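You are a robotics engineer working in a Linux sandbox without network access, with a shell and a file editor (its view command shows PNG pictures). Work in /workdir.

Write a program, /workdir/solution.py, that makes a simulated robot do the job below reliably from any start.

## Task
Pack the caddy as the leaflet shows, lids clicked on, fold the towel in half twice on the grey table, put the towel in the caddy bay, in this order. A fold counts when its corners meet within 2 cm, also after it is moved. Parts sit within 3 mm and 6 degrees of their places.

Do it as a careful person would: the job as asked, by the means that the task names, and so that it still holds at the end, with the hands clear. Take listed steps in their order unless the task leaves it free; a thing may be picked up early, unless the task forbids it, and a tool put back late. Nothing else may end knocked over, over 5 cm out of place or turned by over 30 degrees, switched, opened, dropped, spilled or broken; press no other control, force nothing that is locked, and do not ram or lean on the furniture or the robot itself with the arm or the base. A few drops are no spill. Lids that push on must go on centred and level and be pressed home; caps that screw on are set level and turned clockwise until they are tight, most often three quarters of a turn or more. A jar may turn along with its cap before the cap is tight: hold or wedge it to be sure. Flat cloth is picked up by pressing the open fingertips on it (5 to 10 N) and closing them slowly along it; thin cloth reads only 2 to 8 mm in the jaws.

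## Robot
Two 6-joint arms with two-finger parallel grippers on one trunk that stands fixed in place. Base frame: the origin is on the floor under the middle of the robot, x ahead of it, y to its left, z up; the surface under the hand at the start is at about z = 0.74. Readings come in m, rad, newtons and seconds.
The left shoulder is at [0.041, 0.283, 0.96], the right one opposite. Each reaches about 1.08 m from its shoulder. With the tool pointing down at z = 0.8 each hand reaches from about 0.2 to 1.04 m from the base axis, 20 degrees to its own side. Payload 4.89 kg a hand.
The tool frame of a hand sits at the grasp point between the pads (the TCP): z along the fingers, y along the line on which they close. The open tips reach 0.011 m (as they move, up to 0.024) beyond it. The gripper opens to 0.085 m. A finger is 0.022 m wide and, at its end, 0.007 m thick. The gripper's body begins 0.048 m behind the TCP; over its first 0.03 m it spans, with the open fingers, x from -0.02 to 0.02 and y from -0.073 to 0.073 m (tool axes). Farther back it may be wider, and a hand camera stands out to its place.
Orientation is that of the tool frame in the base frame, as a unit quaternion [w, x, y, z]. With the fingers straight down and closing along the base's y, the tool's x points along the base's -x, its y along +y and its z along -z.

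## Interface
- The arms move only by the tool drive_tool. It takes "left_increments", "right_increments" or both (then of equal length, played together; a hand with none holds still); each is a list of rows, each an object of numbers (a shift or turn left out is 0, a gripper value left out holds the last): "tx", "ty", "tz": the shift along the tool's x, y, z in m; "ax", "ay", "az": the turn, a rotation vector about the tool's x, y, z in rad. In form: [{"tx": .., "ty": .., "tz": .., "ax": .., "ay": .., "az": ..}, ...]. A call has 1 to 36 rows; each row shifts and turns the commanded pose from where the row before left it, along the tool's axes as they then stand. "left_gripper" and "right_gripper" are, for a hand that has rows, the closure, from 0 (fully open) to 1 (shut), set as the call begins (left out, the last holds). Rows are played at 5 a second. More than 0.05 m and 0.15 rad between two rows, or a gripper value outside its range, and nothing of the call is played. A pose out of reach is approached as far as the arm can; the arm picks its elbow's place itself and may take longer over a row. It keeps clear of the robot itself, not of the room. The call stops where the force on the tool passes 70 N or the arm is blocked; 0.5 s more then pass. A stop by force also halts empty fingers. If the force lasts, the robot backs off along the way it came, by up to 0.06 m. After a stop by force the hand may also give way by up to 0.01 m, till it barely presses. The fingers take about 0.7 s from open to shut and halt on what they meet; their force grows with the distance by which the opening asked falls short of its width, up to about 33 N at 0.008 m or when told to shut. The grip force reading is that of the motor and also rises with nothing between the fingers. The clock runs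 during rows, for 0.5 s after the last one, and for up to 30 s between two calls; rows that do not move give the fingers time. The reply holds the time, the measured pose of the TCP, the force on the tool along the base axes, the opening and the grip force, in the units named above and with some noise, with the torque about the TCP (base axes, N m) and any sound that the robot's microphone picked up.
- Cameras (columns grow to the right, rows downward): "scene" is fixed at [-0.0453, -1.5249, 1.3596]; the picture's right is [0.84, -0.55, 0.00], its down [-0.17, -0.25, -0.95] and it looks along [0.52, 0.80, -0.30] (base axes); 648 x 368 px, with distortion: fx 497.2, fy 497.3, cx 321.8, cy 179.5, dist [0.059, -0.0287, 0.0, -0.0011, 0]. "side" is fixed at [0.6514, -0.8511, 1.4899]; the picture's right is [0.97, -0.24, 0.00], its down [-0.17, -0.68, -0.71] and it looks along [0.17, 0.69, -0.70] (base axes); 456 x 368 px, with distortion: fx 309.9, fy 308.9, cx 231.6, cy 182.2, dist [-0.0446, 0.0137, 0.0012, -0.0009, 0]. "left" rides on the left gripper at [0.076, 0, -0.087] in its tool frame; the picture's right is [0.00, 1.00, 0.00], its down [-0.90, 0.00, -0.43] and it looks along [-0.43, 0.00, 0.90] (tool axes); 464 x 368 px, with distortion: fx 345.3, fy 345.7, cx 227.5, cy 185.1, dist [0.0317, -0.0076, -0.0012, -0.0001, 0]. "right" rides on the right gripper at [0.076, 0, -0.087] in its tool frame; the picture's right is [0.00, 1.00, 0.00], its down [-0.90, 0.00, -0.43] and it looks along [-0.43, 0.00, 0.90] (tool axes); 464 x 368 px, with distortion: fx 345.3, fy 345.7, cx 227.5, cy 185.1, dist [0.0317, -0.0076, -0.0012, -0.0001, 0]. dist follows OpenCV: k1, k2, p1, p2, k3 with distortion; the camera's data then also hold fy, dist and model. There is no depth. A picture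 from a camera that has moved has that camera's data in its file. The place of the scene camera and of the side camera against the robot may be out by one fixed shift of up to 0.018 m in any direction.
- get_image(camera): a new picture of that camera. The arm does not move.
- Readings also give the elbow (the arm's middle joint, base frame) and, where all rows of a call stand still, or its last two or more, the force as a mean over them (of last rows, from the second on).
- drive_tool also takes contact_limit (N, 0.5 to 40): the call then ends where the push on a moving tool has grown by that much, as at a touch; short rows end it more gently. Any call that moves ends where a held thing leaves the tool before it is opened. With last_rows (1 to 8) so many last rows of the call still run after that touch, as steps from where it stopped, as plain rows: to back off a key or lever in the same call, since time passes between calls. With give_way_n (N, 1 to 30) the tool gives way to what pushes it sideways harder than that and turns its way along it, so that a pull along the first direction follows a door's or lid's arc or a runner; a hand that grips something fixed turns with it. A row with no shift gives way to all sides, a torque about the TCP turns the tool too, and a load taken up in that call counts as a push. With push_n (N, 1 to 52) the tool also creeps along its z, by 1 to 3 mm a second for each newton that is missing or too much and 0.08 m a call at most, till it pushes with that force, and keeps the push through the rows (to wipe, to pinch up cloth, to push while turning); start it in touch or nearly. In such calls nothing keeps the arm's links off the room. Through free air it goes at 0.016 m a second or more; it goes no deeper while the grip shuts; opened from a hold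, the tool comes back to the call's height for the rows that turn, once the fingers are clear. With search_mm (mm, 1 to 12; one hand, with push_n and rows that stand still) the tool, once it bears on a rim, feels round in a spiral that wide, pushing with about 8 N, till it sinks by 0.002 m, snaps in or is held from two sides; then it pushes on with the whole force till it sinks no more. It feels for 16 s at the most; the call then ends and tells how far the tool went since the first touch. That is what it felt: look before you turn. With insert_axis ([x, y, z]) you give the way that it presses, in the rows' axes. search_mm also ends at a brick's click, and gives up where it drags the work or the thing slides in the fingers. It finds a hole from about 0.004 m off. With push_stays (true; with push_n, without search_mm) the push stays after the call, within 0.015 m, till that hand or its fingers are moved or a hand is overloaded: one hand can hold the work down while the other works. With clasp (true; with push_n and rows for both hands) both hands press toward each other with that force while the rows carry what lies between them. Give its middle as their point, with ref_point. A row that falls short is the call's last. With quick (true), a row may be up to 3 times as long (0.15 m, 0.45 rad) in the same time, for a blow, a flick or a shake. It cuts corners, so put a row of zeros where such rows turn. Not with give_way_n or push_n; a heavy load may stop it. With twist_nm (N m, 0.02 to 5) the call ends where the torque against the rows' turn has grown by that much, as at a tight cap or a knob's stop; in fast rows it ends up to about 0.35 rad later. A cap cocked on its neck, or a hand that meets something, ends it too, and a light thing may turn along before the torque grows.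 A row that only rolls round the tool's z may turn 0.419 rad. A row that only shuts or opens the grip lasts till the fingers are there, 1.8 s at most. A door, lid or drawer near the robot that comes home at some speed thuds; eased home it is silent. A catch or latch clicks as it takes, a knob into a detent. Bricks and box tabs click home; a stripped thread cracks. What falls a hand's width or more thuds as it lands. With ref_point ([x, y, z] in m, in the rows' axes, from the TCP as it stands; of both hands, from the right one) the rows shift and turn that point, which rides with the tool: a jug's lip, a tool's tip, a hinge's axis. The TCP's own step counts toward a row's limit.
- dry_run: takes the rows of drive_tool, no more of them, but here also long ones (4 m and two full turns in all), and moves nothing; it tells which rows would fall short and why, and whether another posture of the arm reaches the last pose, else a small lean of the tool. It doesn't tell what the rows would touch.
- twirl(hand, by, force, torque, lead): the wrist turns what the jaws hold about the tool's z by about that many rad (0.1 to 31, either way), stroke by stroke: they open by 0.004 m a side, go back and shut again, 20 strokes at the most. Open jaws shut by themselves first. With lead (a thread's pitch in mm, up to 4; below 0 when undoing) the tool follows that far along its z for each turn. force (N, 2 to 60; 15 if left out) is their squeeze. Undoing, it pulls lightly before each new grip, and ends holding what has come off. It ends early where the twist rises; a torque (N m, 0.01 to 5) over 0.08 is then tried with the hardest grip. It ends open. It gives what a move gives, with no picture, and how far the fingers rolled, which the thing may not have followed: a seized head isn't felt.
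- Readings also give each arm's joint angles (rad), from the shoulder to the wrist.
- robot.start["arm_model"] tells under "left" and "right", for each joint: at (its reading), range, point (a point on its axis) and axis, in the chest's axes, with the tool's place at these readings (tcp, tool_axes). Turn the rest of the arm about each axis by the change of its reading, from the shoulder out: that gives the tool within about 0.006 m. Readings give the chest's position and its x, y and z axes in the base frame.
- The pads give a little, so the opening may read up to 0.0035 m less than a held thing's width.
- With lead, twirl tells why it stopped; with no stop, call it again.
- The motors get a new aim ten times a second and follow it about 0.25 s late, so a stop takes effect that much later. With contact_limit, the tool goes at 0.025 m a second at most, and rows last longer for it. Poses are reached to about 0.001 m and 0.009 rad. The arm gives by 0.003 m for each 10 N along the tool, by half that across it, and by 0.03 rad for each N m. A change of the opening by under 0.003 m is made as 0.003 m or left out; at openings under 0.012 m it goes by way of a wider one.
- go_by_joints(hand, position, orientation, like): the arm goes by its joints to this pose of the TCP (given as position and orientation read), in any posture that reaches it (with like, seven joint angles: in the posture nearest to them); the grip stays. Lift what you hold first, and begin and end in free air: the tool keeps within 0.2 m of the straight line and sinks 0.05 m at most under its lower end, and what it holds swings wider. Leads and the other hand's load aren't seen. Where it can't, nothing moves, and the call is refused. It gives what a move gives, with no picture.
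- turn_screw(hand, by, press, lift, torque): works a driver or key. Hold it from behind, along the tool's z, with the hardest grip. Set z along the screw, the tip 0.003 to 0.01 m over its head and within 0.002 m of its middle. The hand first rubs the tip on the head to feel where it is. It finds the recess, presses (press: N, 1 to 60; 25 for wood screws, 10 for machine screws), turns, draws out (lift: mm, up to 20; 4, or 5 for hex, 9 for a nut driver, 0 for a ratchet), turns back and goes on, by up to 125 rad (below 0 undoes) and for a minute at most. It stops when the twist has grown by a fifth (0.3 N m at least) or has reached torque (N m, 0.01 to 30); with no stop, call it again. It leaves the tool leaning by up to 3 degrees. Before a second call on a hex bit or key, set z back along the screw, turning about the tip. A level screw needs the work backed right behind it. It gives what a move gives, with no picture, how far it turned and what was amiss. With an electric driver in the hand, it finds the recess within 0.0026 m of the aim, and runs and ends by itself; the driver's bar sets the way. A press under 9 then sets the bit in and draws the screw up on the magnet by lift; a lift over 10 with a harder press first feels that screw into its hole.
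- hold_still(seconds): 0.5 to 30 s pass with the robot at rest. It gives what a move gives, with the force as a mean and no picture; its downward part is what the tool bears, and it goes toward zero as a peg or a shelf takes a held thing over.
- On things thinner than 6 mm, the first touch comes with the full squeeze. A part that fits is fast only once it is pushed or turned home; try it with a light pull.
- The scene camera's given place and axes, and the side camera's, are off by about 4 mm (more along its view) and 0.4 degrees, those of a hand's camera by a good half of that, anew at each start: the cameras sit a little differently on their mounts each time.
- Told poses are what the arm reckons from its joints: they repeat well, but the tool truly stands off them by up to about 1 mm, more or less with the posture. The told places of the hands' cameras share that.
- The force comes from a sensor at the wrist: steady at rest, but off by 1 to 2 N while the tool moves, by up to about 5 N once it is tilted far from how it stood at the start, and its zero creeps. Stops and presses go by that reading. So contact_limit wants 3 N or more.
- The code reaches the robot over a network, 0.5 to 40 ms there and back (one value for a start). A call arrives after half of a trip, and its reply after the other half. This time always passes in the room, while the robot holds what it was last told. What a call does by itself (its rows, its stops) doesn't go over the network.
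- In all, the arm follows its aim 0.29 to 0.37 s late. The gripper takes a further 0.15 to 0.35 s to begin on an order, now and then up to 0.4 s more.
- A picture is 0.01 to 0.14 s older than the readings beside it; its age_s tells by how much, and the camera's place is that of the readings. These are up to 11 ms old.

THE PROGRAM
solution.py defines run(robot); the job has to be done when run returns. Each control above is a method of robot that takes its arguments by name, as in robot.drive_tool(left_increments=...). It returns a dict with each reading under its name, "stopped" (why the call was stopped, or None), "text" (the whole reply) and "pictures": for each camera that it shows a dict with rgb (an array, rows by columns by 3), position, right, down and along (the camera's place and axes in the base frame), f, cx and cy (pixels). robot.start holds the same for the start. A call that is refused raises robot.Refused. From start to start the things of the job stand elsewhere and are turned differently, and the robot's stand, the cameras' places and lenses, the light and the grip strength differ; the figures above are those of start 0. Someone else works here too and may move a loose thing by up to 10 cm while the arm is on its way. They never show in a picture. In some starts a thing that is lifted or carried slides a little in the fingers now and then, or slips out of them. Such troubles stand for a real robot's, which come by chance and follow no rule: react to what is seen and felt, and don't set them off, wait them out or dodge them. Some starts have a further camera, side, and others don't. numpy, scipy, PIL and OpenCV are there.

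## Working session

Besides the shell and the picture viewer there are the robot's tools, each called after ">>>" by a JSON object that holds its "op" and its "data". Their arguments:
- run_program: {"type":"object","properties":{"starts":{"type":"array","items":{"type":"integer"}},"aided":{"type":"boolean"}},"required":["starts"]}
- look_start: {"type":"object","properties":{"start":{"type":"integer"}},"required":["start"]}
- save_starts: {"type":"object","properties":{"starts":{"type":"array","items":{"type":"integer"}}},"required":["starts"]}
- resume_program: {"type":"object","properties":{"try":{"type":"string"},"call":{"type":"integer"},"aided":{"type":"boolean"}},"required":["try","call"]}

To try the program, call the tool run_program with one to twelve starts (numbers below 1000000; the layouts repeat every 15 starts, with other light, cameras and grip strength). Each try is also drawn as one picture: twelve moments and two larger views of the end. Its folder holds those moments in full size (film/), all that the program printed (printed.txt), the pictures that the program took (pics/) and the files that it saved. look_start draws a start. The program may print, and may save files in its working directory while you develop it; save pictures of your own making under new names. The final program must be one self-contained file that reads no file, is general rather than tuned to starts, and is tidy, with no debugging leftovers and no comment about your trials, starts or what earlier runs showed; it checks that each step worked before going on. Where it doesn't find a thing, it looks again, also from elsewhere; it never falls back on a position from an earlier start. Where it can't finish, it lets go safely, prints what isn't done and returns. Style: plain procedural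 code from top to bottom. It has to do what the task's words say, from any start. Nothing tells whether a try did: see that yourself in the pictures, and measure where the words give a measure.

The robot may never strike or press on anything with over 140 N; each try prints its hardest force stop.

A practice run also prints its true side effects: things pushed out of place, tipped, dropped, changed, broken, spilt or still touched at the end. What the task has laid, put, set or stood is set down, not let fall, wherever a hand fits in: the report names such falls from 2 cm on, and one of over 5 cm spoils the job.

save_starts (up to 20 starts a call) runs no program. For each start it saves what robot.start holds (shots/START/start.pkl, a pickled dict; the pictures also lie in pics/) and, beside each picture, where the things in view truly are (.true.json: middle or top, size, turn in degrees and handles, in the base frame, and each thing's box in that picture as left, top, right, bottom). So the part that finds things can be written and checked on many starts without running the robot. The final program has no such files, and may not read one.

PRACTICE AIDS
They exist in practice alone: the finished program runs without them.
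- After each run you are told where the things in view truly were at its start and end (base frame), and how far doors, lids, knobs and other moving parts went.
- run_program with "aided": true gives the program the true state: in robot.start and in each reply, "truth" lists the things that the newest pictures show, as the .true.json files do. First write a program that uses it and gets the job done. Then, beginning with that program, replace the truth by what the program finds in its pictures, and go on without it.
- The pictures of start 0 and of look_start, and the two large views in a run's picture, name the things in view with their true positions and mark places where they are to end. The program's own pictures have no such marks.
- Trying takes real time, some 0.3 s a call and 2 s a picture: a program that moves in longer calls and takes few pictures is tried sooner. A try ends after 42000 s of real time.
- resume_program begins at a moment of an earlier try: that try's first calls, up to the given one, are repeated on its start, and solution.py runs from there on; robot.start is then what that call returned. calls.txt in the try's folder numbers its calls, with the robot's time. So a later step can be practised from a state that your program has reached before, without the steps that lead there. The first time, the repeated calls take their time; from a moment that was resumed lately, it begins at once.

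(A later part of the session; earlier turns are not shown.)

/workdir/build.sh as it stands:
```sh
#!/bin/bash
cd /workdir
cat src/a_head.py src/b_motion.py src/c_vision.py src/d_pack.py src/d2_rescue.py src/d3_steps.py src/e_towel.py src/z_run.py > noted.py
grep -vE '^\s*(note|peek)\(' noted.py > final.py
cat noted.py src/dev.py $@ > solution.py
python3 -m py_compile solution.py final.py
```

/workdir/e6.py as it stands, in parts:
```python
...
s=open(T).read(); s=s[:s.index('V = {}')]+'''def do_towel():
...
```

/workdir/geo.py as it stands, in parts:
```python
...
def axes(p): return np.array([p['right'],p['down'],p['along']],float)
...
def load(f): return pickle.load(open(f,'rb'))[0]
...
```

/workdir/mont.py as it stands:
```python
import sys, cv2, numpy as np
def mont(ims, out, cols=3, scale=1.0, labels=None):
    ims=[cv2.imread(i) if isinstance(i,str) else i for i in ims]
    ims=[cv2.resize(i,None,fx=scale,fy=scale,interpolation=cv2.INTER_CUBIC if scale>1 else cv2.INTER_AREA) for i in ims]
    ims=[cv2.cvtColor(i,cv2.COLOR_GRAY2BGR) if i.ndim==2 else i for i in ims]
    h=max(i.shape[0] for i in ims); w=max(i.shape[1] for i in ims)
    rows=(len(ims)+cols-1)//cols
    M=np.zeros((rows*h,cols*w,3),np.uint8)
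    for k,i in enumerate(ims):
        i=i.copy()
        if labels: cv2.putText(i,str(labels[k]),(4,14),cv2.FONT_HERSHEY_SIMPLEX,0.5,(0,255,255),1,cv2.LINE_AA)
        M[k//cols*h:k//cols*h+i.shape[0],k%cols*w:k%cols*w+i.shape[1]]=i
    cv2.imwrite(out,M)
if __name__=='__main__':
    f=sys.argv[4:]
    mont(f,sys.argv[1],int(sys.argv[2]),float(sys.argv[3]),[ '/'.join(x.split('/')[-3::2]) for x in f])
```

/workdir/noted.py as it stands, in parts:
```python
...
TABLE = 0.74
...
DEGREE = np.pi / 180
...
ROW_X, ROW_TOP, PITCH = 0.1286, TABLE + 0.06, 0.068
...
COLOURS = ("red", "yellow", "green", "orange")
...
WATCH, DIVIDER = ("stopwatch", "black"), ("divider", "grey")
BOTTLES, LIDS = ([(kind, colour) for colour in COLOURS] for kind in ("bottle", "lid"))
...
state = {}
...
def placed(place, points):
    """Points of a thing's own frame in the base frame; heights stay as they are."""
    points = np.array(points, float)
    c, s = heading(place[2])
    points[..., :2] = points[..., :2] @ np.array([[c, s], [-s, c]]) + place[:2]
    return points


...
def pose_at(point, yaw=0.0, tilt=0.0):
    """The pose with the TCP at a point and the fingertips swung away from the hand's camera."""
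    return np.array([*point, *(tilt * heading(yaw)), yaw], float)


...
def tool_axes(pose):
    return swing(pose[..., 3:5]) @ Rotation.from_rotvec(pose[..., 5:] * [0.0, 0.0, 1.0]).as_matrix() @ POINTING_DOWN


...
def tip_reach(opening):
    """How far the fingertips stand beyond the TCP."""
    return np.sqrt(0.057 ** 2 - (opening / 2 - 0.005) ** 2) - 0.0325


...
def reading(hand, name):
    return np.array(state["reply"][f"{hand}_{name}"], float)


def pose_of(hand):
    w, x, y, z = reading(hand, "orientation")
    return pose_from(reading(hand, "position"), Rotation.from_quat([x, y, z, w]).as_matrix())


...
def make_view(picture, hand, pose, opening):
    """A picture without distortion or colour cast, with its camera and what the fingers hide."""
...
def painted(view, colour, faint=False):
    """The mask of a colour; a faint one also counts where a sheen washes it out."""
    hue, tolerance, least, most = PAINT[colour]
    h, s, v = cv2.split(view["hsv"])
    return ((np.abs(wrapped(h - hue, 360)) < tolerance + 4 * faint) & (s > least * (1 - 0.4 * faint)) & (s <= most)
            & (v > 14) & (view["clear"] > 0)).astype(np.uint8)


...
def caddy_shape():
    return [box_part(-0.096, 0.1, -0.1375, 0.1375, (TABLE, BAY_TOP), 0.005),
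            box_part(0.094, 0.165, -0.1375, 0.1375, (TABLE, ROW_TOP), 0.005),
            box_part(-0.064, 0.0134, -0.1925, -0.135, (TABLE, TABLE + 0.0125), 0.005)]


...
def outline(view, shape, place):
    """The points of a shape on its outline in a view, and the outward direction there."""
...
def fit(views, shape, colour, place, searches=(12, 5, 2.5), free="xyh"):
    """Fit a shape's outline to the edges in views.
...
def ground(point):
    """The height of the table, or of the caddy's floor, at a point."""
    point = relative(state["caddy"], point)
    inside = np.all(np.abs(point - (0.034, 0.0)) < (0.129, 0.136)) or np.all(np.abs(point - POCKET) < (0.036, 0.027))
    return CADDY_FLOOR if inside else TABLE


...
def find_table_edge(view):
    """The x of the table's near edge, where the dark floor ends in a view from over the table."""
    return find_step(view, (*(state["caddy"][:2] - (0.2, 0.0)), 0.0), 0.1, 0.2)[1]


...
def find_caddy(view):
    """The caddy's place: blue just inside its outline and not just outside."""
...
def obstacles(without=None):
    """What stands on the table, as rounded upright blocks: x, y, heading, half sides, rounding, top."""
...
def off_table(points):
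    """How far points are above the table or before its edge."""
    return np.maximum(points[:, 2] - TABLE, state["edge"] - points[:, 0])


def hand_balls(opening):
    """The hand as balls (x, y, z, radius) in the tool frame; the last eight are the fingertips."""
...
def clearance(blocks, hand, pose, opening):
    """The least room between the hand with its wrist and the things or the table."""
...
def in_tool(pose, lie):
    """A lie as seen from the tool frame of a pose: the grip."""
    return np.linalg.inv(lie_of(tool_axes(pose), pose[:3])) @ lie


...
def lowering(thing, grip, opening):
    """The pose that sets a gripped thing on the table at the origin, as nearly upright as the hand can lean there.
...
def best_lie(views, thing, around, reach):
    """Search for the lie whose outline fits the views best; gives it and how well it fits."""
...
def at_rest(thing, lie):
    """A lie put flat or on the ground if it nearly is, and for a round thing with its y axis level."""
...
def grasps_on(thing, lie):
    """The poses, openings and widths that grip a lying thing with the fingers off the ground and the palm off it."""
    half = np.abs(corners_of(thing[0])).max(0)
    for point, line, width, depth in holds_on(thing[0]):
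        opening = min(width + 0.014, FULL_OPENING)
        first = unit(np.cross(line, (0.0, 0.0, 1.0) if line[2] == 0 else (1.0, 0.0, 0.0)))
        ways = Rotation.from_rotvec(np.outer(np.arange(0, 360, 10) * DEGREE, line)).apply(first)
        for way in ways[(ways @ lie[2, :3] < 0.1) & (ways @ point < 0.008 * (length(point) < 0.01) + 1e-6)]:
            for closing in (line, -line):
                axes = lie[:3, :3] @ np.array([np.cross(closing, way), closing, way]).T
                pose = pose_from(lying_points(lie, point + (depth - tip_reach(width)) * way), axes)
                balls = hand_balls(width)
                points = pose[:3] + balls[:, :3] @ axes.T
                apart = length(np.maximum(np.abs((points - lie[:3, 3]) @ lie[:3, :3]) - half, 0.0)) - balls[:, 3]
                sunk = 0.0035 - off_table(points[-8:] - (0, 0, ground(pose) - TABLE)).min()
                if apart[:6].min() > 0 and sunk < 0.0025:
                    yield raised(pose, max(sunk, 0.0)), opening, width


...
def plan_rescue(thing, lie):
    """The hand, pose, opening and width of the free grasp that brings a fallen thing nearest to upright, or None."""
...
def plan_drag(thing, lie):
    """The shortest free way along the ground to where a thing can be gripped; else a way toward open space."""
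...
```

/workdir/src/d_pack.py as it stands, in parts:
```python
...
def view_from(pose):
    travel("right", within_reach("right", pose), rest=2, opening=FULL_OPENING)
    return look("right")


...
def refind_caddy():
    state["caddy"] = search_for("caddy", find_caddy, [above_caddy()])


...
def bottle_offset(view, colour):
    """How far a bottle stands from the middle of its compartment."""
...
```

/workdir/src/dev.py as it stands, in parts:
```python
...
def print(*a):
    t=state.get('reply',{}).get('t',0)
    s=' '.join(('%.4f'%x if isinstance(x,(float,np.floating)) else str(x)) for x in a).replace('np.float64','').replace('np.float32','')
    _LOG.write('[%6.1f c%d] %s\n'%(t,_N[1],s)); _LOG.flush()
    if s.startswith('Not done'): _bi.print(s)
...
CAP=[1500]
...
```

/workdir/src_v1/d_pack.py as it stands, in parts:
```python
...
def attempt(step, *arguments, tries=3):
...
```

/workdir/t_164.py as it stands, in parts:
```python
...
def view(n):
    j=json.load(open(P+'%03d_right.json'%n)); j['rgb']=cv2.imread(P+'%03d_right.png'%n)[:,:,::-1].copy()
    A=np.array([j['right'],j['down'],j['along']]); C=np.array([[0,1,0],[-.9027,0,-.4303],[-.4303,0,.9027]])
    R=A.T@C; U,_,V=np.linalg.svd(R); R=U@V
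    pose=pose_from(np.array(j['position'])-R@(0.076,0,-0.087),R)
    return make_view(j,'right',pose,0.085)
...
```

```bash
cd /workdir && python3 - <<'E'
p='src/d2_rescue.py'; s=open(p).read()
old='''                sunk = 0.0035 - off_table(points[-8:] - (0, 0, ground(pose) - TABLE)).min()
'''
new='''                tips = np.vstack([points[-8:], pose[:3] + hand_balls(opening)[-8:, :3] @ axes.T - (0.0, 0.0, 0.002)])
                sunk = 0.0035 - off_table(tips - (0.0, 0.0, ground(pose) - TABLE)).min()
'''
assert old in s; s=s.replace(old,new); open(p,'w').write(s)
E
./build.sh; cat > t_164c.py <<'E'
import pickle,time,numpy as np
exec(open('/workdir/noted.py').read()); np.set_printoptions(precision=4,suppress=True,linewidth=200)
note=print
st,sets=pickle.load(open('/tmp/l164.pkl','rb')); state.update(st); T=LIDS[0]
lies=[at_rest(T,best_lie(v,T,np.array([.89,-.13,.76]),.12)[0]) for v in sets]; pickle.dump(lies,open('/tmp/lies164.pkl','wb'))
for fresh in (1,0):
  state['failed']=[]
  for lie in lies:
    if fresh: state['failed']=[]
    t=time.time(); plan=plan_rescue(T,lie)
    if not plan: print('none',plan_drag(T,lie)); continue
    hand,pose,op,w=plan; state['failed'].append(pose)
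    z=[round(1000*off_table(pose[:3]+hand_balls(o)[-8:,:3]@tool_axes(pose).T).min(),1) for o in (w,op)]
    g=in_tool(pose,lie); low,off=lowering(T,g,op)
    print(hand,pose[:3],np.degrees(pose[3:]).round(),'tips',z,'slope %.2f'%abs(tool_axes(pose)[2,1]),'room %.4f'%clearance(obstacles(T),hand,pose,op),'depth',round(1000*(tip_reach(w)-g[2,3]),1),'grip',g[:3,3],'lid axis in tool',g[:3,2].round(2),'off',round(np.degrees(off)),'lean',np.degrees(low[3:5]).round(),'%.1fs'%(time.time()-t))
E
python3 t_164c.py; sed -n 1,58p src/d3_steps.py; sed -n '/^def pack_bottles/,$p' src/d3_steps.py
```

```text
left [ 0.8814 -0.1182  0.7748] [   2.  -30. -152.] tips [np.float64(6.1), np.float64(5.5)] slope 0.45 room 0.0102 depth 7.4 grip [ 0.0004 -0.0008  0.014 ] lid axis in tool [ 0.77 -0.    0.64] off 60 lean [-70.  -0.] 0.5s
left [ 0.8812 -0.1187  0.7747] [   3.  -29. -148.] tips [np.float64(6.0), np.float64(5.5)] slope 0.44 room 0.0122 depth 7.4 grip [ 0.0004 -0.0008  0.014 ] lid axis in tool [ 0.77 -0.    0.64] off 60 lean [-70.  -0.] 0.4s
left [ 0.88   -0.1196  0.7736] [   9.  -24. -146.] tips [np.float64(5.8), np.float64(5.5)] slope 0.42 room 0.0124 depth 8.2 grip [ 0.0001 -0.0004  0.0133] lid axis in tool [0.64 0.   0.77] off 70 lean [-70.   0.] 0.5s
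left [ 0.881  -0.1186  0.7748] [   5.  -29. -145.] tips [np.float64(6.1), np.float64(5.5)] slope 0.45 room 0.0140 depth 7.4 grip [ 0.0004 -0.0008  0.014 ] lid axis in tool [ 0.77 -0.    0.64] off 60 lean [-70.  -0.] 0.4s
left [ 0.8814 -0.1182  0.7748] [   2.  -30. -152.] tips [np.float64(6.1), np.float64(5.5)] slope 0.45 room 0.0102 depth 7.4 grip [ 0.0004 -0.0008  0.014 ] lid axis in tool [ 0.77 -0.    0.64] off 60 lean [-70.  -0.] 0.4s
left [ 0.8812 -0.1187  0.7747] [   3.  -29. -148.] tips [np.float64(6.0), np.float64(5.5)] slope 0.44 room 0.0122 depth 7.4 grip [ 0.0004 -0.0008  0.014 ] lid axis in tool [ 0.77 -0.    0.64] off 60 lean [-70.  -0.] 0.4s
right [ 0.88   -0.1196  0.7736] [  9. -24.  34.] tips [np.float64(5.8), np.float64(5.5)] slope 0.42 room 0.0124 depth 8.2 grip [-0.0001  0.0004  0.0133] lid axis in tool [-0.64 -0.    0.77] off 90 lean [50. -0.] 0.4s
right [ 0.8826 -0.1213  0.774 ] [ -2. -16.  21.] tips [np.float64(9.9), np.float64(11.1)] slope 0.24 room 0.0051 depth 9.0 grip [ 0.     -0.      0.0124] lid axis in tool [-0.77 -0.    0.64] off 80 lean [50. -0.] 0.5s
# ---------------------------------------------------------------- packing

def insert_divider(y):
    """Fill the slot at this y of the caddy's row."""
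    state["racked"] = racked_dividers()
    if len(state["racked"] + state["filled"]) < 3 and DIVIDER not in state["fallen"]:
        state["rack"] = search_for("rack", find_rack)
        state["racked"] = racked_dividers()
    while True:
        stray = len(state["racked"] + state["filled"]) < 3 and recover_divider()
        if stray or pick_divider(state["racked"].pop(0)):
            break
    if stray:
        carry(holding_divider(slot(y), 0.088))
    move("right", holding_divider(slot(y), 0.088), holding_divider(slot(y), 0.072), step=0.025, rest=1)
    track_caddy(look("right"))
    if (lower_divider(slot(y), ROW_TOP) > 0.0015 or stray) and not press_divider(slot(y)):
        state["fallen"][DIVIDER] = slot(y)
        raise Trouble("the divider doesn't go home")
    state["filled"].append(y)


def stow_next(things):
    """Stow one of the things: one that has fallen, or else one that is easy to grasp and near the table's edge."""
    things = [thing for thing in things if thing not in state["stowed"]]
    fallen = [thing for thing in things if thing in state["fallen"]]
    seen = [] if fallen or not things else locate(things)
    if things and not seen:
        seen = (fallen or things)[:1]
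        stand_up(seen[0])
    if seen:
        kind, colour = min(seen, key=lambda thing: plan_grasp(thing)[0] + 60 * state["loose"][thing][0])
        if kind == "bottle":
            stow_bottle(colour)
        elif kind == "lid":
            click_lid(colour)
        else:
            stow_watch()


def let_go():
    """Put whatever a hand holds down in a safe place."""
    held = state["held"]
    try:
        if held and "groove" in held:
            move("right", at_height(pose_of("right"), holding_divider(held["groove"], 0.088)[2]),
                 within_reach("right", holding_divider(held["groove"], 0.088), 0.004), step=0.025)
            lower_divider(held["groove"], RACK_TOP)
        elif held and held["thing"] in state["stowed"]:
            release()
        elif held:
            put_down()
    except Trouble:
        if state["held"]:
            feel(held["hand"], at_height(pose_of(held["hand"]), TABLE + 0.02), 4.0)
            release()
            state["fallen"][held["thing"]] = tips_of(held["hand"])

def pack_bottles():
    for _ in BOTTLES:
        attempt(stow_next, BOTTLES)


def pack_lids():
    for _ in LIDS:
        attempt(stow_next, LIDS)
    attempt(centre_bottles)


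def pack_watch():
    attempt(stow_next, [WATCH])
```

```bash
cd /workdir && cat > t_164d.py <<'E'
import pickle
exec(open('/workdir/t_164.py').read().split("T=LIDS[0]")[0])
st,sets=pickle.load(open('/tmp/l164.pkl','rb')); state.update(st)
for n in (18,20,23,25):
    for f in (find_rack,find_leaflet):
        try: print(n,f.__name__,f(view(n)))
        except Exception as e: print(n,f.__name__,'err',e)
print(state['white'],state['mount'],state['caddy'],np.mean([find_table_edge(view(n)) for n in (6,11)]))
E
python3 t_164d.py; grep -n '"mouth"' src/[a-e]*.py; grep -n "def click_lid" -A40 src/*.py | cut -d- -f3-; sed -n '/^def let_go/,/^def attempt/p' src/d3_steps.py | tail -8
```

```text
18 find_rack [ 0.963 -0.304  0.   ]
18 find_leaflet [ 1.0785 -0.3847  0.0349]
20 find_rack [ 0.964 -0.317  0.   ]
20 find_leaflet [ 1.078  -0.3847  0.0349]
23 find_rack [ 0.965 -0.316  0.   ]
23 find_leaflet [ 1.0785 -0.3847  0.0349]
25 find_rack None
25 find_leaflet [ 1.0765 -0.3848  0.0349]
{'right': array([0.9424, 1.0111, 1.0464], dtype=float32)} {'left': array([0., 0., 0., 0., 0., 0.]), 'right': array([ 0.0022,  0.0016,  0.0029,  0.0023, -0.0016,  0.0013])} [ 0.722  -0.3095  0.0372] 0.5950131158356256
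src/d_pack.py:541:    off = state["mouth"][colour] = bottle_offset(look("right"), colour)
src/d_pack.py:544:        state["mouth"][colour] = bottle_offset(look("right"), colour)
src/d_pack.py:590:        mouth = compartment(colour, state["mouth"][colour])
src/d_pack.py:607:    if "snap" not in state["heard"] and not press_lid(compartment(colour, state["mouth"][colour])):
src/d_pack.py:585:def click_lid(colour):
    thing = ("lid", colour)
    fetch(thing)

    def on_bottle(above=0.0):
        mouth = compartment(colour, state["mouth"][colour])
        return raised(grasp_for(thing, mouth, mouth[2], 0.0)[0], BOTTLE_HEIGHT + above)

    carry(on_bottle(0.02))
    track_caddy(look("right"))
    move("right", on_bottle(0.008), rest=1)
    settle("right", on_bottle(0.008))
    state["heard"] = ""
    feel("right", on_bottle(-0.018), 6.0, 0.002)
    note("lid touch", pose_of("right")[2] - on_bottle()[2], reading("right", "force"))
    wait(["right"], 6, push_n=16)
    note("lid push", pose_of("right")[2] - on_bottle()[2], reading("right", "force"))
    if not on_bottle(-0.022)[2] < pose_of("right")[2] < on_bottle(-0.005)[2]:
        move("right", on_bottle(0.02), step=0.01)
        raise Trouble("the lid doesn't go onto its bottle")
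    release(0.054)
    state["stowed"].add(thing)
    if "snap" not in state["heard"] and not press_lid(compartment(colour, state["mouth"][colour])):
        print("Not done: no click from the", name_of(thing))


def stow_watch():
    fetch(WATCH)
    turn = state["held"]["turn"]

    def pocket(aside=0.0):
        return np.array([*placed(state["caddy"], np.add(POCKET, (0.0, aside))), state["caddy"][2]])

    def lying(above=0.0, aside=0.0):
        return raised(grasp_for(WATCH, pocket(aside), pocket()[2] + turn, 0.0)[0], above)

    carry(lying(0.05, -0.006))
    meant, foot = pocket(-0.006), CADDY_FLOOR + pose_of("right")[2] - lying()[2]
    place, _, share = fit([look("right")], display_shape(foot), "light", meant, (12, 6, 2.5))
    note("watch in hand", place - meant, share)
    off = np.array([*(meant - place)[:2], 0.0, 0.0, 0.0, meant[2] - place[2]]) * (share > 0.6)
    except Trouble:
        if state["held"]:
            feel(held["hand"], at_height(pose_of(held["hand"]), TABLE + 0.02), 4.0)
            release()
            state["fallen"][held["thing"]] = tips_of(held["hand"])


def attempt(step, *arguments, tries=5):
```

```bash
cd /workdir && cat > src/x20.py <<'E'

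def _run(robot):
    state.clear()
    state.update(robot=robot, reply=robot.start, heard="", white={'right':np.array([0.9424,1.0111,1.0464],np.float32)},
                 mount={'left':np.zeros(6),'right':np.array([2.2251,1.6068,2.8955,2.3315,-1.5611,1.3414])/1000},
                 racked=[], failed=[], filled=[-PITCH,0.0,PITCH], fallen={LIDS[0]:np.array([.87,-.14,.8])}, loose={WATCH:np.array([.973,-.443,143*DEGREE])}, stowed=set(BOTTLES+LIDS[1:]),
                 mouth={c:np.zeros(2) for c in COLOURS}, towel=[], held=None, pinching=set(), order=list(COLOURS), edge=.595,
                 caddy=np.array([0.722,-0.3095,0.0372]), rack=np.array([.964,-.314,0]), leaflet=np.array([1.078,-.3847,.0349]))
    CAP[0]=robot.start['t']+330
    try:
        refind_caddy()
        state['mouth']['red']=bottle_offset(view_from(pose_at((*placed(state['caddy'],(0.1,0.07)),1.03),state['caddy'][2])),'red'); print('mouth',state['mouth']['red'])
        attempt(stow_next,LIDS); print('LID DONE')
    except Trouble as t: print('STOPPED',t)
    except SystemExit: pass
E
sed -n '/^def bottle_offset/,/^def press_lid/p' src/d_pack.py | head -50; ./build.sh src/x20.py
```

```text
def bottle_offset(view, colour):
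    """How far a bottle stands from the middle of its compartment."""
    shape = bottle_shape(CADDY_FLOOR)[-4:]
    if ("lid", colour) in state["stowed"]:
        shape = bottle_shape(CADDY_FLOOR)[7:-2] + lid_shape(LID_SEAT)
    place, _, share = fit([view], shape, colour, compartment(colour), (14, 5, 2.5), "xy")
    note("bottle off", colour, relative(compartment(colour), place), share)
    return relative(compartment(colour), place) * (share > 0.25)


def shift_bottle(colour, off, aim, yaw, tilt, opening=None):
    """Move a bottle that stands off the middle of its compartment to where it is aimed."""
    thing = ("bottle", colour)
    close_on("right", thing, compartment(colour, off), yaw, tilt, opening)
    goal = grasp_for(thing, compartment(colour, aim), yaw, tilt)[0]
    move("right", raised(pose_of("right"), 0.0025), raised(goal, 0.0025), rest=1)
    settle("right", raised(goal, 0.0025))
    feel("right", raised(goal, -0.004), 4.0, 0.002)
    release()
    move("right", backed(goal, 0.045), rest=1)


def stow_bottle(colour):
    thing = ("bottle", colour)
    fetch(thing)
    tilt = state["held"]["tilt"]

    def standing(above=0.0):
        return raised(grasp_for(thing, compartment(colour), state["caddy"][2], tilt)[0], above)

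    carry(standing(0.088))
    track_caddy(look("right"))
    move("right", standing(0.086))
    feel("right", standing(-0.008), 4.0, 0.005)
    note("bottle short", pose_of("right")[2] - standing()[2], reading("right", "force"))
    if pose_of("right")[2] > standing(0.015)[2]:
        move("right", standing(0.088), step=0.02)
        raise Trouble("the bottle doesn't go into its compartment")
    release(0.054)
    state["stowed"].add(thing)
    move("right", backed(standing(), 0.045), rest=1)
    off = state["mouth"][colour] = bottle_offset(look("right"), colour)
    if length(off) > 0.0022:
        shift_bottle(colour, off, -0.3 * off, state["caddy"][2], tilt, 0.056)
        state["mouth"][colour] = bottle_offset(look("right"), colour)


def centre_bottles():
    """Measure the closed bottles against the caddy, and move those that have strayed to the middle.
```

>>> {"op": "resume_program", "data": {"try": "046_start164", "call": 303, "aided": false}}

```text
start 164: the program ran to its end; ended at 701 s after 87 calls; force stops 0; side effects: none; picture: runs/047_start164/film.png
truly, at the start (base frame, m): training caddy middle [0.758, -0.336, 0.77], turned -88.0 degrees; caddy divider middle [0.965, -0.274, 0.782], turned -90.0 degrees; caddy divider middle [0.965, -0.31, 0.782], turned -90.0 degrees; caddy divider middle [0.965, -0.346, 0.782], turned -90.0 degrees; black stopwatch middle [0.973, -0.443, 0.75], turned 143.0 degrees; sports bottle middle [1.017, -0.045, 0.81], turned -141.0 degrees; sports bottle middle [0.73, -0.088, 0.81], turned -31.0 degrees; sports bottle middle [0.828, -0.101, 0.81], turned 156.0 degrees; sports bottle middle [0.698, 0.025, 0.81], turned 102.0 degrees; bottle lid middle [0.998, 0.134, 0.757], turned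 96.0 degrees; bottle lid middle [0.965, -0.191, 0.757], turned 130.0 degrees; bottle lid middle [0.908, 0.125, 0.757], turned 125.0 degrees; bottle lid middle [0.823, 0.003, 0.757], turned -69.0 degrees; towel middle [0.798, 0.34, 0.756], its own corners [[0.864, 0.443, 0.743], [0.878, 0.291, 0.742], [0.72, 0.184, 0.743], [0.653, 0.434, 0.743]], 41% lying open; grey table top [0.945, -0.075, 0.74], turned -90.0 degrees; caddy bay top [0.723, -0.309, 0.744], turned -88.0 degrees
truly, at the end (base frame, m): training caddy middle [0.758, -0.336, 0.77], turned -88.0 degrees; caddy divider middle [0.849, -0.237, 0.782], turned -88.0 degrees; caddy divider middle [0.852, -0.305, 0.782], turned -88.0 degrees; caddy divider middle [0.854, -0.373, 0.782], turned -88.0 degrees; black stopwatch middle [0.973, -0.443, 0.75], turned 143.0 degrees; sports bottle middle [0.85, -0.203, 0.814], turned -154.0 degrees; sports bottle middle [0.849, -0.272, 0.814], turned -44.0 degrees; sports bottle middle [0.852, -0.339, 0.814], turned 145.0 degrees; sports bottle middle [0.855, -0.407, 0.814], turned 79.0 degrees; bottle lid middle [0.85, -0.203, 0.889], turned 55.0 degrees; bottle lid middle [0.849, -0.272, 0.889], turned 127.0 degrees; bottle lid middle [0.852, -0.339, 0.889], turned 98.0 degrees; bottle lid middle [0.855, -0.407, 0.889], turned -77.0 degrees; towel middle [0.798, 0.34, 0.756], its own corners [[0.864, 0.443, 0.743], [0.878, 0.291, 0.742], [0.72, 0.184, 0.743], [0.653, 0.434, 0.743]], 41% lying open; grey table top [0.945, -0.075, 0.74], turned -90.0 degrees; caddy bay top [0.723, -0.309, 0.744], turned -88.0 degrees
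```

```bash
cd /workdir; cat $(find runs/047_start164 -name log.txt) | cut -c1-260
```

```text
[ 527.9 c2] find_caddy -> None
[ 530.0 c4] find_caddy -> None
[ 532.6 c6] find_caddy -> None
[ 536.3 c8] find_caddy -> None
[ 539.3 c10] find_caddy -> None
[ 542.0 c12] find_caddy -> None
[ 546.7 c14] find_caddy -> None
[ 552.8 c16] find_caddy -> None
[ 556.6 c18] find_caddy -> [ 0.7242 -0.3093  0.0356]
[ 559.5 c20] bottle off red [0.0001 0.    ] 0.5143
[ 559.5 c20] mouth [0.0001 0.    ]
[ 573.8 c30] lie ('lid', 'red') 0.8600 [ 0.8822 -0.1243  0.7609] axes [ 0.2331 -0.2893 -0.9284] [-0.194  -0.9494  0.2471]
[ 573.8 c30] seize ('right', array([ 0.877 , -0.1179,  0.7654,  0.4579, -0.5682, -0.8925]), 0.061, 0.047) off (array([ 0.0117, -0.    ,  0.7677, -1.2217,  0.    ,  0.    ]), (1.570796326794897))
[ 622.7 c51] lie ('lid', 'red') 0.9300 [ 0.7558 -0.1155  0.7624] axes [ 0.6563  0.088  -0.7493] [-0.5502  0.7355 -0.3955]
[ 622.7 c51] seize ('left', array([ 0.7642, -0.1031,  0.7726, -0.5828, -0.8599,  0.4586]), 0.061, 0.047) off (array([-0.0152, -0.0009,  0.7718,  0.8727,  0.    ,  0.    ]), (0.6981317007977326))
[ 672.5 c74] lie ('lid', 'red') 0.9800 [ 0.7184 -0.2809  0.7526] axes [-0.0283  0.0484  0.9984] [-0.2359  0.9703 -0.0537]
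[ 680.9 c76] sight ('lid', 'red') -> [ 0.718  -0.2805  0.    ]
[ 687.9 c80] pick ('lid', 'red') -> True
[ 691.8 c82] track [-0.      0.0002  0.0003] 19 0.8421
[ 697.2 c85] lid touch -0.0114 [0.9 0.1 1.3]
[ 699.1 c86]    ! wait<click_lid<_run ['heard: snap']
[ 699.1 c86] lid push -0.0125 [-1.2 -1.  14.6]
[ 700.8 c87] LID DONE
[ 700.8 c87] wall 163.1966
```

View /workdir/runs/047_start164/film.png

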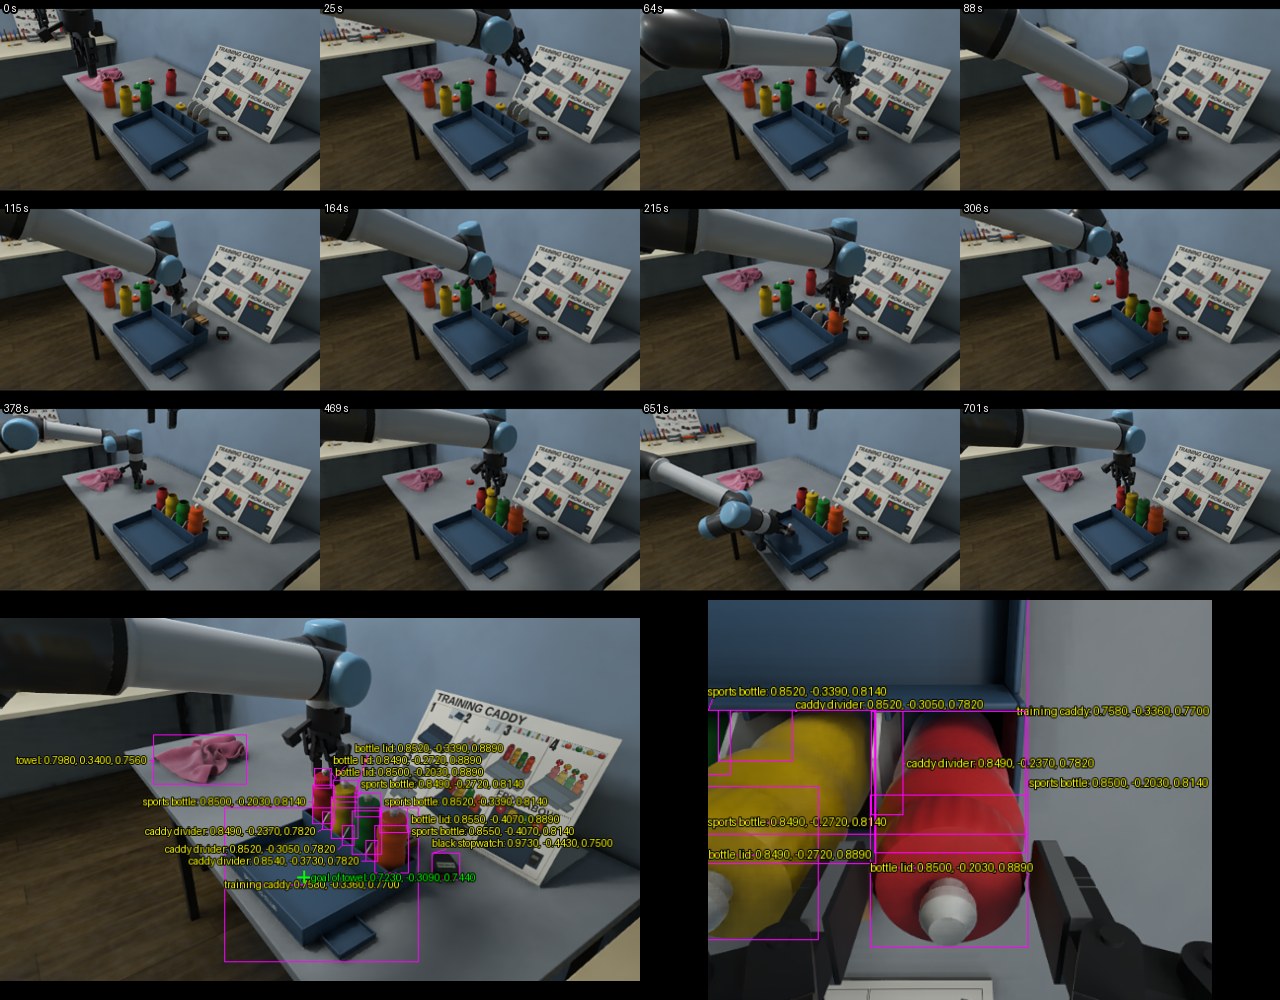

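```bash
cd /workdir && cp -r src src_bak_047; sed -n '/^def find_caddy/,/^def find_rack/p' src/c_vision.py; sed -n '/^def outline(/,/^def caddy_only/p' src/c_vision.py | head -110; find runs/047_start164 -name "*.pkl" | head -12; grep -ac "find_caddy -> None" runs/*/log.txt | grep -v ":0" | tail -30
```

```text
def find_caddy(view):
    """The caddy's place: blue just inside its outline and not just outside."""
    view, grid, guesses = caddy_only(view), table_grid(0.005), []
    blue, clear = (plan_view(view, image, grid, TABLE + 0.03) for image in (painted(view, "blue"), view["clear"]))
    for angle in np.arange(-30, 31, 4) * DEGREE:
        points = relative((0.0, 0.0, angle), plan_grid((0.0, 0.0), 0.25, 0.25, 0.005))
        outside = (np.abs(points - (0.0345, 0.0)) - (0.1305, 0.1375)).max(-1)
        scores = cv2.filter2D(2 * blue - clear, -1, -np.sign(outside) * (np.abs(outside) < 0.03),
                              borderType=cv2.BORDER_CONSTANT)
        guesses.append((scores.max(), *grid[np.unravel_index(np.argmax(scores), scores.shape)], angle))
    place, _, share = fit([view], caddy_shape(), "blue", max(guesses)[1:], (16, 10, 5, 2.5))
    return place if share > 0.55 and len(outline(view, caddy_shape(), place)[0]) > 80 else None


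def round_part(kind, foot):
    return bottle_shape(foot) if kind == "bottle" else lid_shape(foot)


def find_round(views, kind, colour):
    """The place of the upright bottle of a colour, or of its lid outside the caddy's bottle row."""
    cell = 0.003
    grid = table_grid(cell)
    views = [past_bottles(view) if kind == "lid" else view for view in views]
    inside, seen, around = np.zeros((3, *grid.shape[:2]))
    for view in views:
        mask = painted(view, colour)
        for z in ((0.015, 0.045, 0.075, 0.11, 0.135) if kind == "bottle" else (0.01,)):
            paint, clear = (plan_view(view, image, grid, TABLE + z) for image in (mask, view["clear"]))
            inside += disc_mean(paint, 0.022 / cell)
            seen += disc_mean(clear, 0.022 / cell)
            if kind == "lid":
                around += (25 * disc_mean(paint, 0.04 / cell) - 16 * disc_mean(paint, 0.032 / cell)) / 9
    score = (inside - 2 * around) / (seen + (1.0 if kind == "bottle" else 0.2))
    if kind == "lid":
        score[np.all(np.abs(relative(state["caddy"], grid) - (ROW_X, 0.0)) < (0.05, 0.15), axis=-1)] = 0
    score[under_leaflet(grid)] = 0
    for _ in range(3):
        point = grid[np.unravel_index(np.argmax(score), score.shape)]
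        if score.max() < 0.4:
            break
        score[length(grid - point) < 0.03] = 0
        shape = round_part(kind, ground(point))
        for view in sorted(views, key=lambda view: -len(outline(view, shape, (*point, 0.0))[0])):
            place, _, share = fit([view], shape, colour, (*point, 0.0), (8, 4, 2.5), "xy")
            if share > 0.5 and length(place[:2] - point) < 0.015:
                return place
    return None


def find_watch(view, foot=TABLE):
    """The stopwatch's place, heading toward its buttons: a light display off the middle of a black case."""
    view, grid = past_bottles(view), table_grid(0.0015)
    grey, clear = (plan_view(view, image, grid, foot + WATCH_HEIGHT) for image in (view["grey"], view["clear"]))
    red = plan_view(view, tint(view, "red") * painted(view, "red"), grid, foot + WATCH_HEIGHT / 2)
    dark = cv2.morphologyEx(grey, cv2.MORPH_OPEN, cv2.getStructuringElement(cv2.MORPH_ELLIPSE, (15, 15)))
    found = []
    for patch in blobs((grey > 1.7 * dark + 12) & (clear > 0.99) & ~under_leaflet(grid), 130):
        middle, sides, angle = cv2.minAreaRect(grid[patch[:, 1], patch[:, 0]].astype(np.float32))
        if (not (0.028 < max(sides) < 0.042 and 0.011 < min(sides) < 0.024)
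                or clear[length(grid - middle) < 0.035].mean() < 0.9):
            continue
        angle = angle * DEGREE + (np.pi / 2 if sides[0] > sides[1] else 0.0)
        signs = []
        for way in (angle, angle + np.pi):
            ahead, aside = np.moveaxis(relative((*middle, way), grid), -1, 0)
            buttons = np.hypot(ahead - 0.024, np.abs(aside) - 0.0105) < 0.005
            beyond_case = (np.abs(ahead - 0.034) < 0.004) & (np.abs(aside) < 0.01)
            signs.append(red[buttons].max(initial=0) + grey[beyond_case].sum() / 70)
        angle += np.pi * np.argmax(signs)
        place, _, share = fit([view], display_shape(foot), "light",
                              (*(middle - DISPLAY_X * heading(angle)), wrapped(angle)), (4, 2.5))
        if share > 0.7:
            found.append((max(signs) - min(signs), place))
    return max(found, key=lambda item: item[0])[1] if found else None


def find_rack(view):
def outline(view, shape, place):
    """The points of a shape on its outline in a view, and the outward direction there."""
    fine = 3
    filled = np.zeros((view["size"][1] * fine, view["size"][0] * fine), np.uint8)
    points, ahead = [], []
    for part in shape:
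        corners = (project(view, placed(place, np.concatenate(part))) + 0.5) * fine - 0.5
        cv2.fillConvexPoly(filled, cv2.convexHull(np.round(corners * 16).astype(np.int32)), 1, shift=4)
        for ring in part:
            points.append((ring + np.roll(ring, -1, 0)) / 2)
            ahead.append(np.roll(ring, -1, 0))
    points, ahead = np.concatenate(points), np.concatenate(ahead)
    pixels = project(view, placed(place, points))
    normals = unit(project(view, placed(place, ahead)) - pixels)[:, ::-1] * [1, -1]
    outer, inner = (sample(filled, (pixels + way * 0.7 * normals + 0.5) * fine - 0.5) > 0.5 for way in (1, -1))
    normals[outer] *= -1
    keep = (outer != inner) & (sample(view["clear"], pixels) > 0.99)
    return points[keep], pixels[keep], normals[keep]


def find_edges(view, colour, pixels, normals, search):
    """How far out along each normal the thing ends, in pixels; not a number where that isn't seen.

    The thing is known by its colour or by being "light" or "dark" against what is around it.
    """
    steps = np.arange(-search - 2, search + 2.01, 0.5)
    lines = pixels[:, None] + steps[:, None] * normals[:, None]
    image = tint(view, colour) if colour in PAINT else view["grey"] * (1 if colour == "light" else -1)
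    profile = sample(cv2.GaussianBlur(image, (0, 0), 0.7), lines)
    fall = (profile[:, :-2] - profile[:, 2:]) * (sample(view["clear"], lines)[:, 1:-1] > 0.99)
    if colour in PAINT:
        inside, outside = (sample(painted(view, colour, way < 0 and colour in COLOURS),
                                  lines[:, 1:-1] + way * 2.5 * normals[:, None]) for way in (-1, 1))
        allowed = (inside > 0.5) & (outside < 0.5)
    else:
        allowed = np.ones(fall.shape, bool)
    allowed[:, :2] = allowed[:, -2:] = False
    rows = np.arange(len(pixels))
    best = np.clip(np.argmax(fall * allowed, 1), 1, fall.shape[1] - 2)
    before, peak, after = (fall[rows, best + k] for k in (-1, 0, 1))
    offsets = steps[best + 1] + 0.25 * (after - before) / np.maximum(2 * peak - before - after, 1e-6)
    good = allowed[rows, best] & (peak >= np.maximum(before, after)) & (peak > (1.5 if colour in PAINT else 3.0))
    return np.where(good, offsets - 0.3 * (colour in PAINT), np.nan)


def fit(views, shape, colour, place, searches=(12, 5, 2.5), free="xyh"):
    """Fit a shape's outline to the edges in views.

    What may change: x, y, the heading (h), the height (z) and the mount of the views' camera (m).
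    Gives the place, the change of height and the share of the outline that lies on an edge.
    """
    hand = views[0]["hand"]
    values = np.array([*place, 0.0, *state["mount"][hand]])
    chosen = np.array([name in free for name in "xyhzmmmmmm"])
    expected = np.array([0.05, 0.05, 0.3, 0.02, 0.003, 0.003, 0.003, 0.006, 0.006, 0.006])
    centre = np.array([*place, 0.0, *np.zeros(6)])
    share = 0.0

    def misses(trial, marks):
        values[chosen] = trial
        state["mount"][hand] = values[4:].copy()
        return np.concatenate([((project(view, placed(values, points + [0, 0, values[3]])) - edges) * normals).sum(1)
                               for view, points, edges, normals in marks] + [((values - centre) / expected)[chosen]])

    for search in searches:
        marks, total = [], 0
        lifted = [[ring + [0, 0, values[3]] for ring in part] for part in shape]
        for view in views:
            points, pixels, normals = outline(view, lifted, values)
            if len(points) < 10:
                continue
            offsets = find_edges(view, colour, pixels, normals, search)
            seen = ~np.isnan(offsets)
            total += len(points)
            marks.append((view, points[seen] - [0, 0, values[3]], (pixels + offsets[:, None] * normals)[seen],
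                          normals[seen]))
        if sum(len(mark[1]) for mark in marks) < 12:
            return values[:3], values[3], 0.0
        best = least_squares(misses, values[chosen], args=(marks,), loss="cauchy", f_scale=search / 4,
                             x_scale=expected[chosen], max_nfev=25).x
        share = np.sum(np.abs(misses(best, marks)[:-chosen.sum()]) < 1.5) / total
    return values[:3], values[3], share


# ---------------------------------------------------------------- finding the things

def table_grid(cell):
    return plan_grid((0.87, -0.12), 0.3, 0.78, cell)


def compartment(colour, aside=(0.0, 0.0)):
    """The place of a bottle in the caddy's row."""
    y = (1.5 - state["order"].index(colour)) * PITCH
    return np.array([*placed(state["caddy"], np.add((ROW_X, y), aside)), state["caddy"][2]])


def ground(point):
    """The height of the table, or of the caddy's floor, at a point."""
    point = relative(state["caddy"], point)
    inside = np.all(np.abs(point - (0.034, 0.0)) < (0.129, 0.136)) or np.all(np.abs(point - POCKET) < (0.036, 0.027))
    return CADDY_FLOOR if inside else TABLE


def under_leaflet(points, margin=0.0):
    """Which table points lie under or behind the leaflet, whose pictures look like the parts."""
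    behind, aside = np.moveaxis(relative(state["leaflet"], points), -1, 0)
    return (behind > -margin) & (np.abs(aside) < 0.27)


def caddy_only(view):
runs/047_start164/070_right_view_from.pkl
runs/047_start164/024_right_view_from.pkl
runs/047_start164/002_right_view_from.pkl
runs/047_start164/049_right_view_from.pkl
runs/047_start164/082_right_click_lid.pkl
runs/047_start164/043_right_view_from.pkl
runs/047_start164/018_right_view_from.pkl
runs/047_start164/028_right_view_from.pkl
runs/047_start164/047_right_view_from.pkl
runs/047_start164/004_right_view_from.pkl
runs/047_start164/076_right_pick.pkl
runs/047_start164/014_right_view_from.pkl
runs/007_start11/log.txt:4
runs/007_start4/log.txt:3
runs/007_start5/log.txt:20
runs/007_start6/log.txt:18
runs/007_start7/log.txt:4
runs/007_start8/log.txt:8
runs/007_start9/log.txt:5
runs/009_start10/log.txt:1
runs/009_start7/log.txt:1
runs/012_start14/log.txt:18
runs/012_start17/log.txt:1
runs/014_start27/log.txt:1
runs/014_start32/log.txt:1
runs/014_start33/log.txt:6
runs/015_start40/log.txt:3
runs/015_start41/log.txt:1
runs/016_start59/log.txt:2
runs/019_start72/log.txt:1
runs/019_start78/log.txt:4
runs/019_start80/log.txt:14
runs/019_start82/log.txt:4
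runs/022_start102/log.txt:1
runs/022_start104/log.txt:1
runs/022_start96/log.txt:8
runs/024_start108/log.txt:1
runs/024_start113/log.txt:1
runs/024_start118/log.txt:2
runs/039_start33/log.txt:6
runs/044_start33/log.txt:5
runs/047_start164/log.txt:8
```

```bash
cd /workdir && cat > t_fc.py <<'E'
import pickle,glob,sys,numpy as np
src=open('/workdir/noted.py').read()
src=src.replace('''    return place if share > 0.55 and len(outline(view, caddy_shape(), place)[0]) > 80 else None''','''    DBG.append((np.array(max(guesses)[1:]),place,share,len(outline(view, caddy_shape(), place)[0]),view))
    return place if share > 0.55 and len(outline(view, caddy_shape(), place)[0]) > 80 else None''')
DBG=[]; exec(src); np.set_printoptions(precision=3,suppress=True,linewidth=200)
from mont import mont
note=lambda *a:None
ims=[];lab=[]
for run,ns in (('047_start164',range(2,19,2)),):
  for n in ns:
    pic,truth,rep,st=pickle.load(open(glob.glob('runs/%s/%03d_right*.pkl'%(run,n))[0],'rb')); state.clear(); state.update(st,reply=rep)
    v=make_view(pic,'right',pose_of('right'),float(reading('right','opening')))
    find_caddy(v); g,p,sh,n_,vv=DBG[-1]; known=state['caddy']
    p2,_,s2=fit([vv],caddy_shape(),'blue',known,(8,4,2.5))
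    print(run,n,'guess',g-known,'fit',p-known,'share %.2f'%sh,n_,'| from known',p2-known,'%.2f'%s2,len(outline(vv,caddy_shape(),known)[0]))
    im=np.clip(v['rgb'][:,:,::-1]*1.4,0,255).astype(np.uint8).copy(); im[vv['clear']==0]//=3
    b=painted(v,'blue')>0; im[b,0]=255
    for x,y in outline(vv,caddy_shape(),known)[1]: cv2.circle(im,(int(x),int(y)),1,(0,255,255),-1)
    ims.append(im); lab.append(n)
mont(ims,'v/fc.png',3,0.9,lab)
E
python3 t_fc.py
```

```text
047_start164 2 guess [-0.057 -0.    -0.002] fit [-0.068 -0.002  0.   ] share 0.36 94 | from known [ 0.     0.    -0.001] 0.97 104
047_start164 4 guess [ 0.043  0.005 -0.072] fit [ 0.043  0.001 -0.005] share 0.28 188 | from known [-0.001 -0.001  0.   ] 0.79 249
047_start164 6 guess [ 0.088 -0.    -0.072] fit [ 0.088  0.002 -0.003] share 0.22 114 | from known [ 0.    -0.    -0.002] 0.93 45
047_start164 8 guess [ 0.053 -0.015 -0.002] fit [ 0.053 -0.015 -0.002] share 0.00 118 | from known [-0.001  0.001 -0.001] 0.50 57
047_start164 10 guess [ 0.443 -0.11  -0.002] fit [ 0.472 -0.12  -0.034] share 0.22 111 | from known [ 0.    -0.001  0.   ] 0.71 18
047_start164 12 guess [ 0.083  0.005 -0.072] fit [ 0.083  0.002 -0.002] share 0.39 71 | from known [ 0.001 -0.001  0.   ] 0.79 39
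047_start164 14 guess [ 0.433 -0.275 -0.212] fit [ 0.467 -0.265 -0.005] share 0.48 52 | from known [-0.004 -0.001  0.015] 0.52 62
047_start164 16 guess [-0.002 -0.02   0.068] fit [-0.001 -0.     0.002] share 0.39 148 | from known [-0.001 -0.     0.002] 0.40 152
047_start164 18 guess [-0.002 -0.    -0.002] fit [ 0.002  0.    -0.002] share 0.94 152 | from known [ 0.002  0.    -0.001] 0.93 152
```

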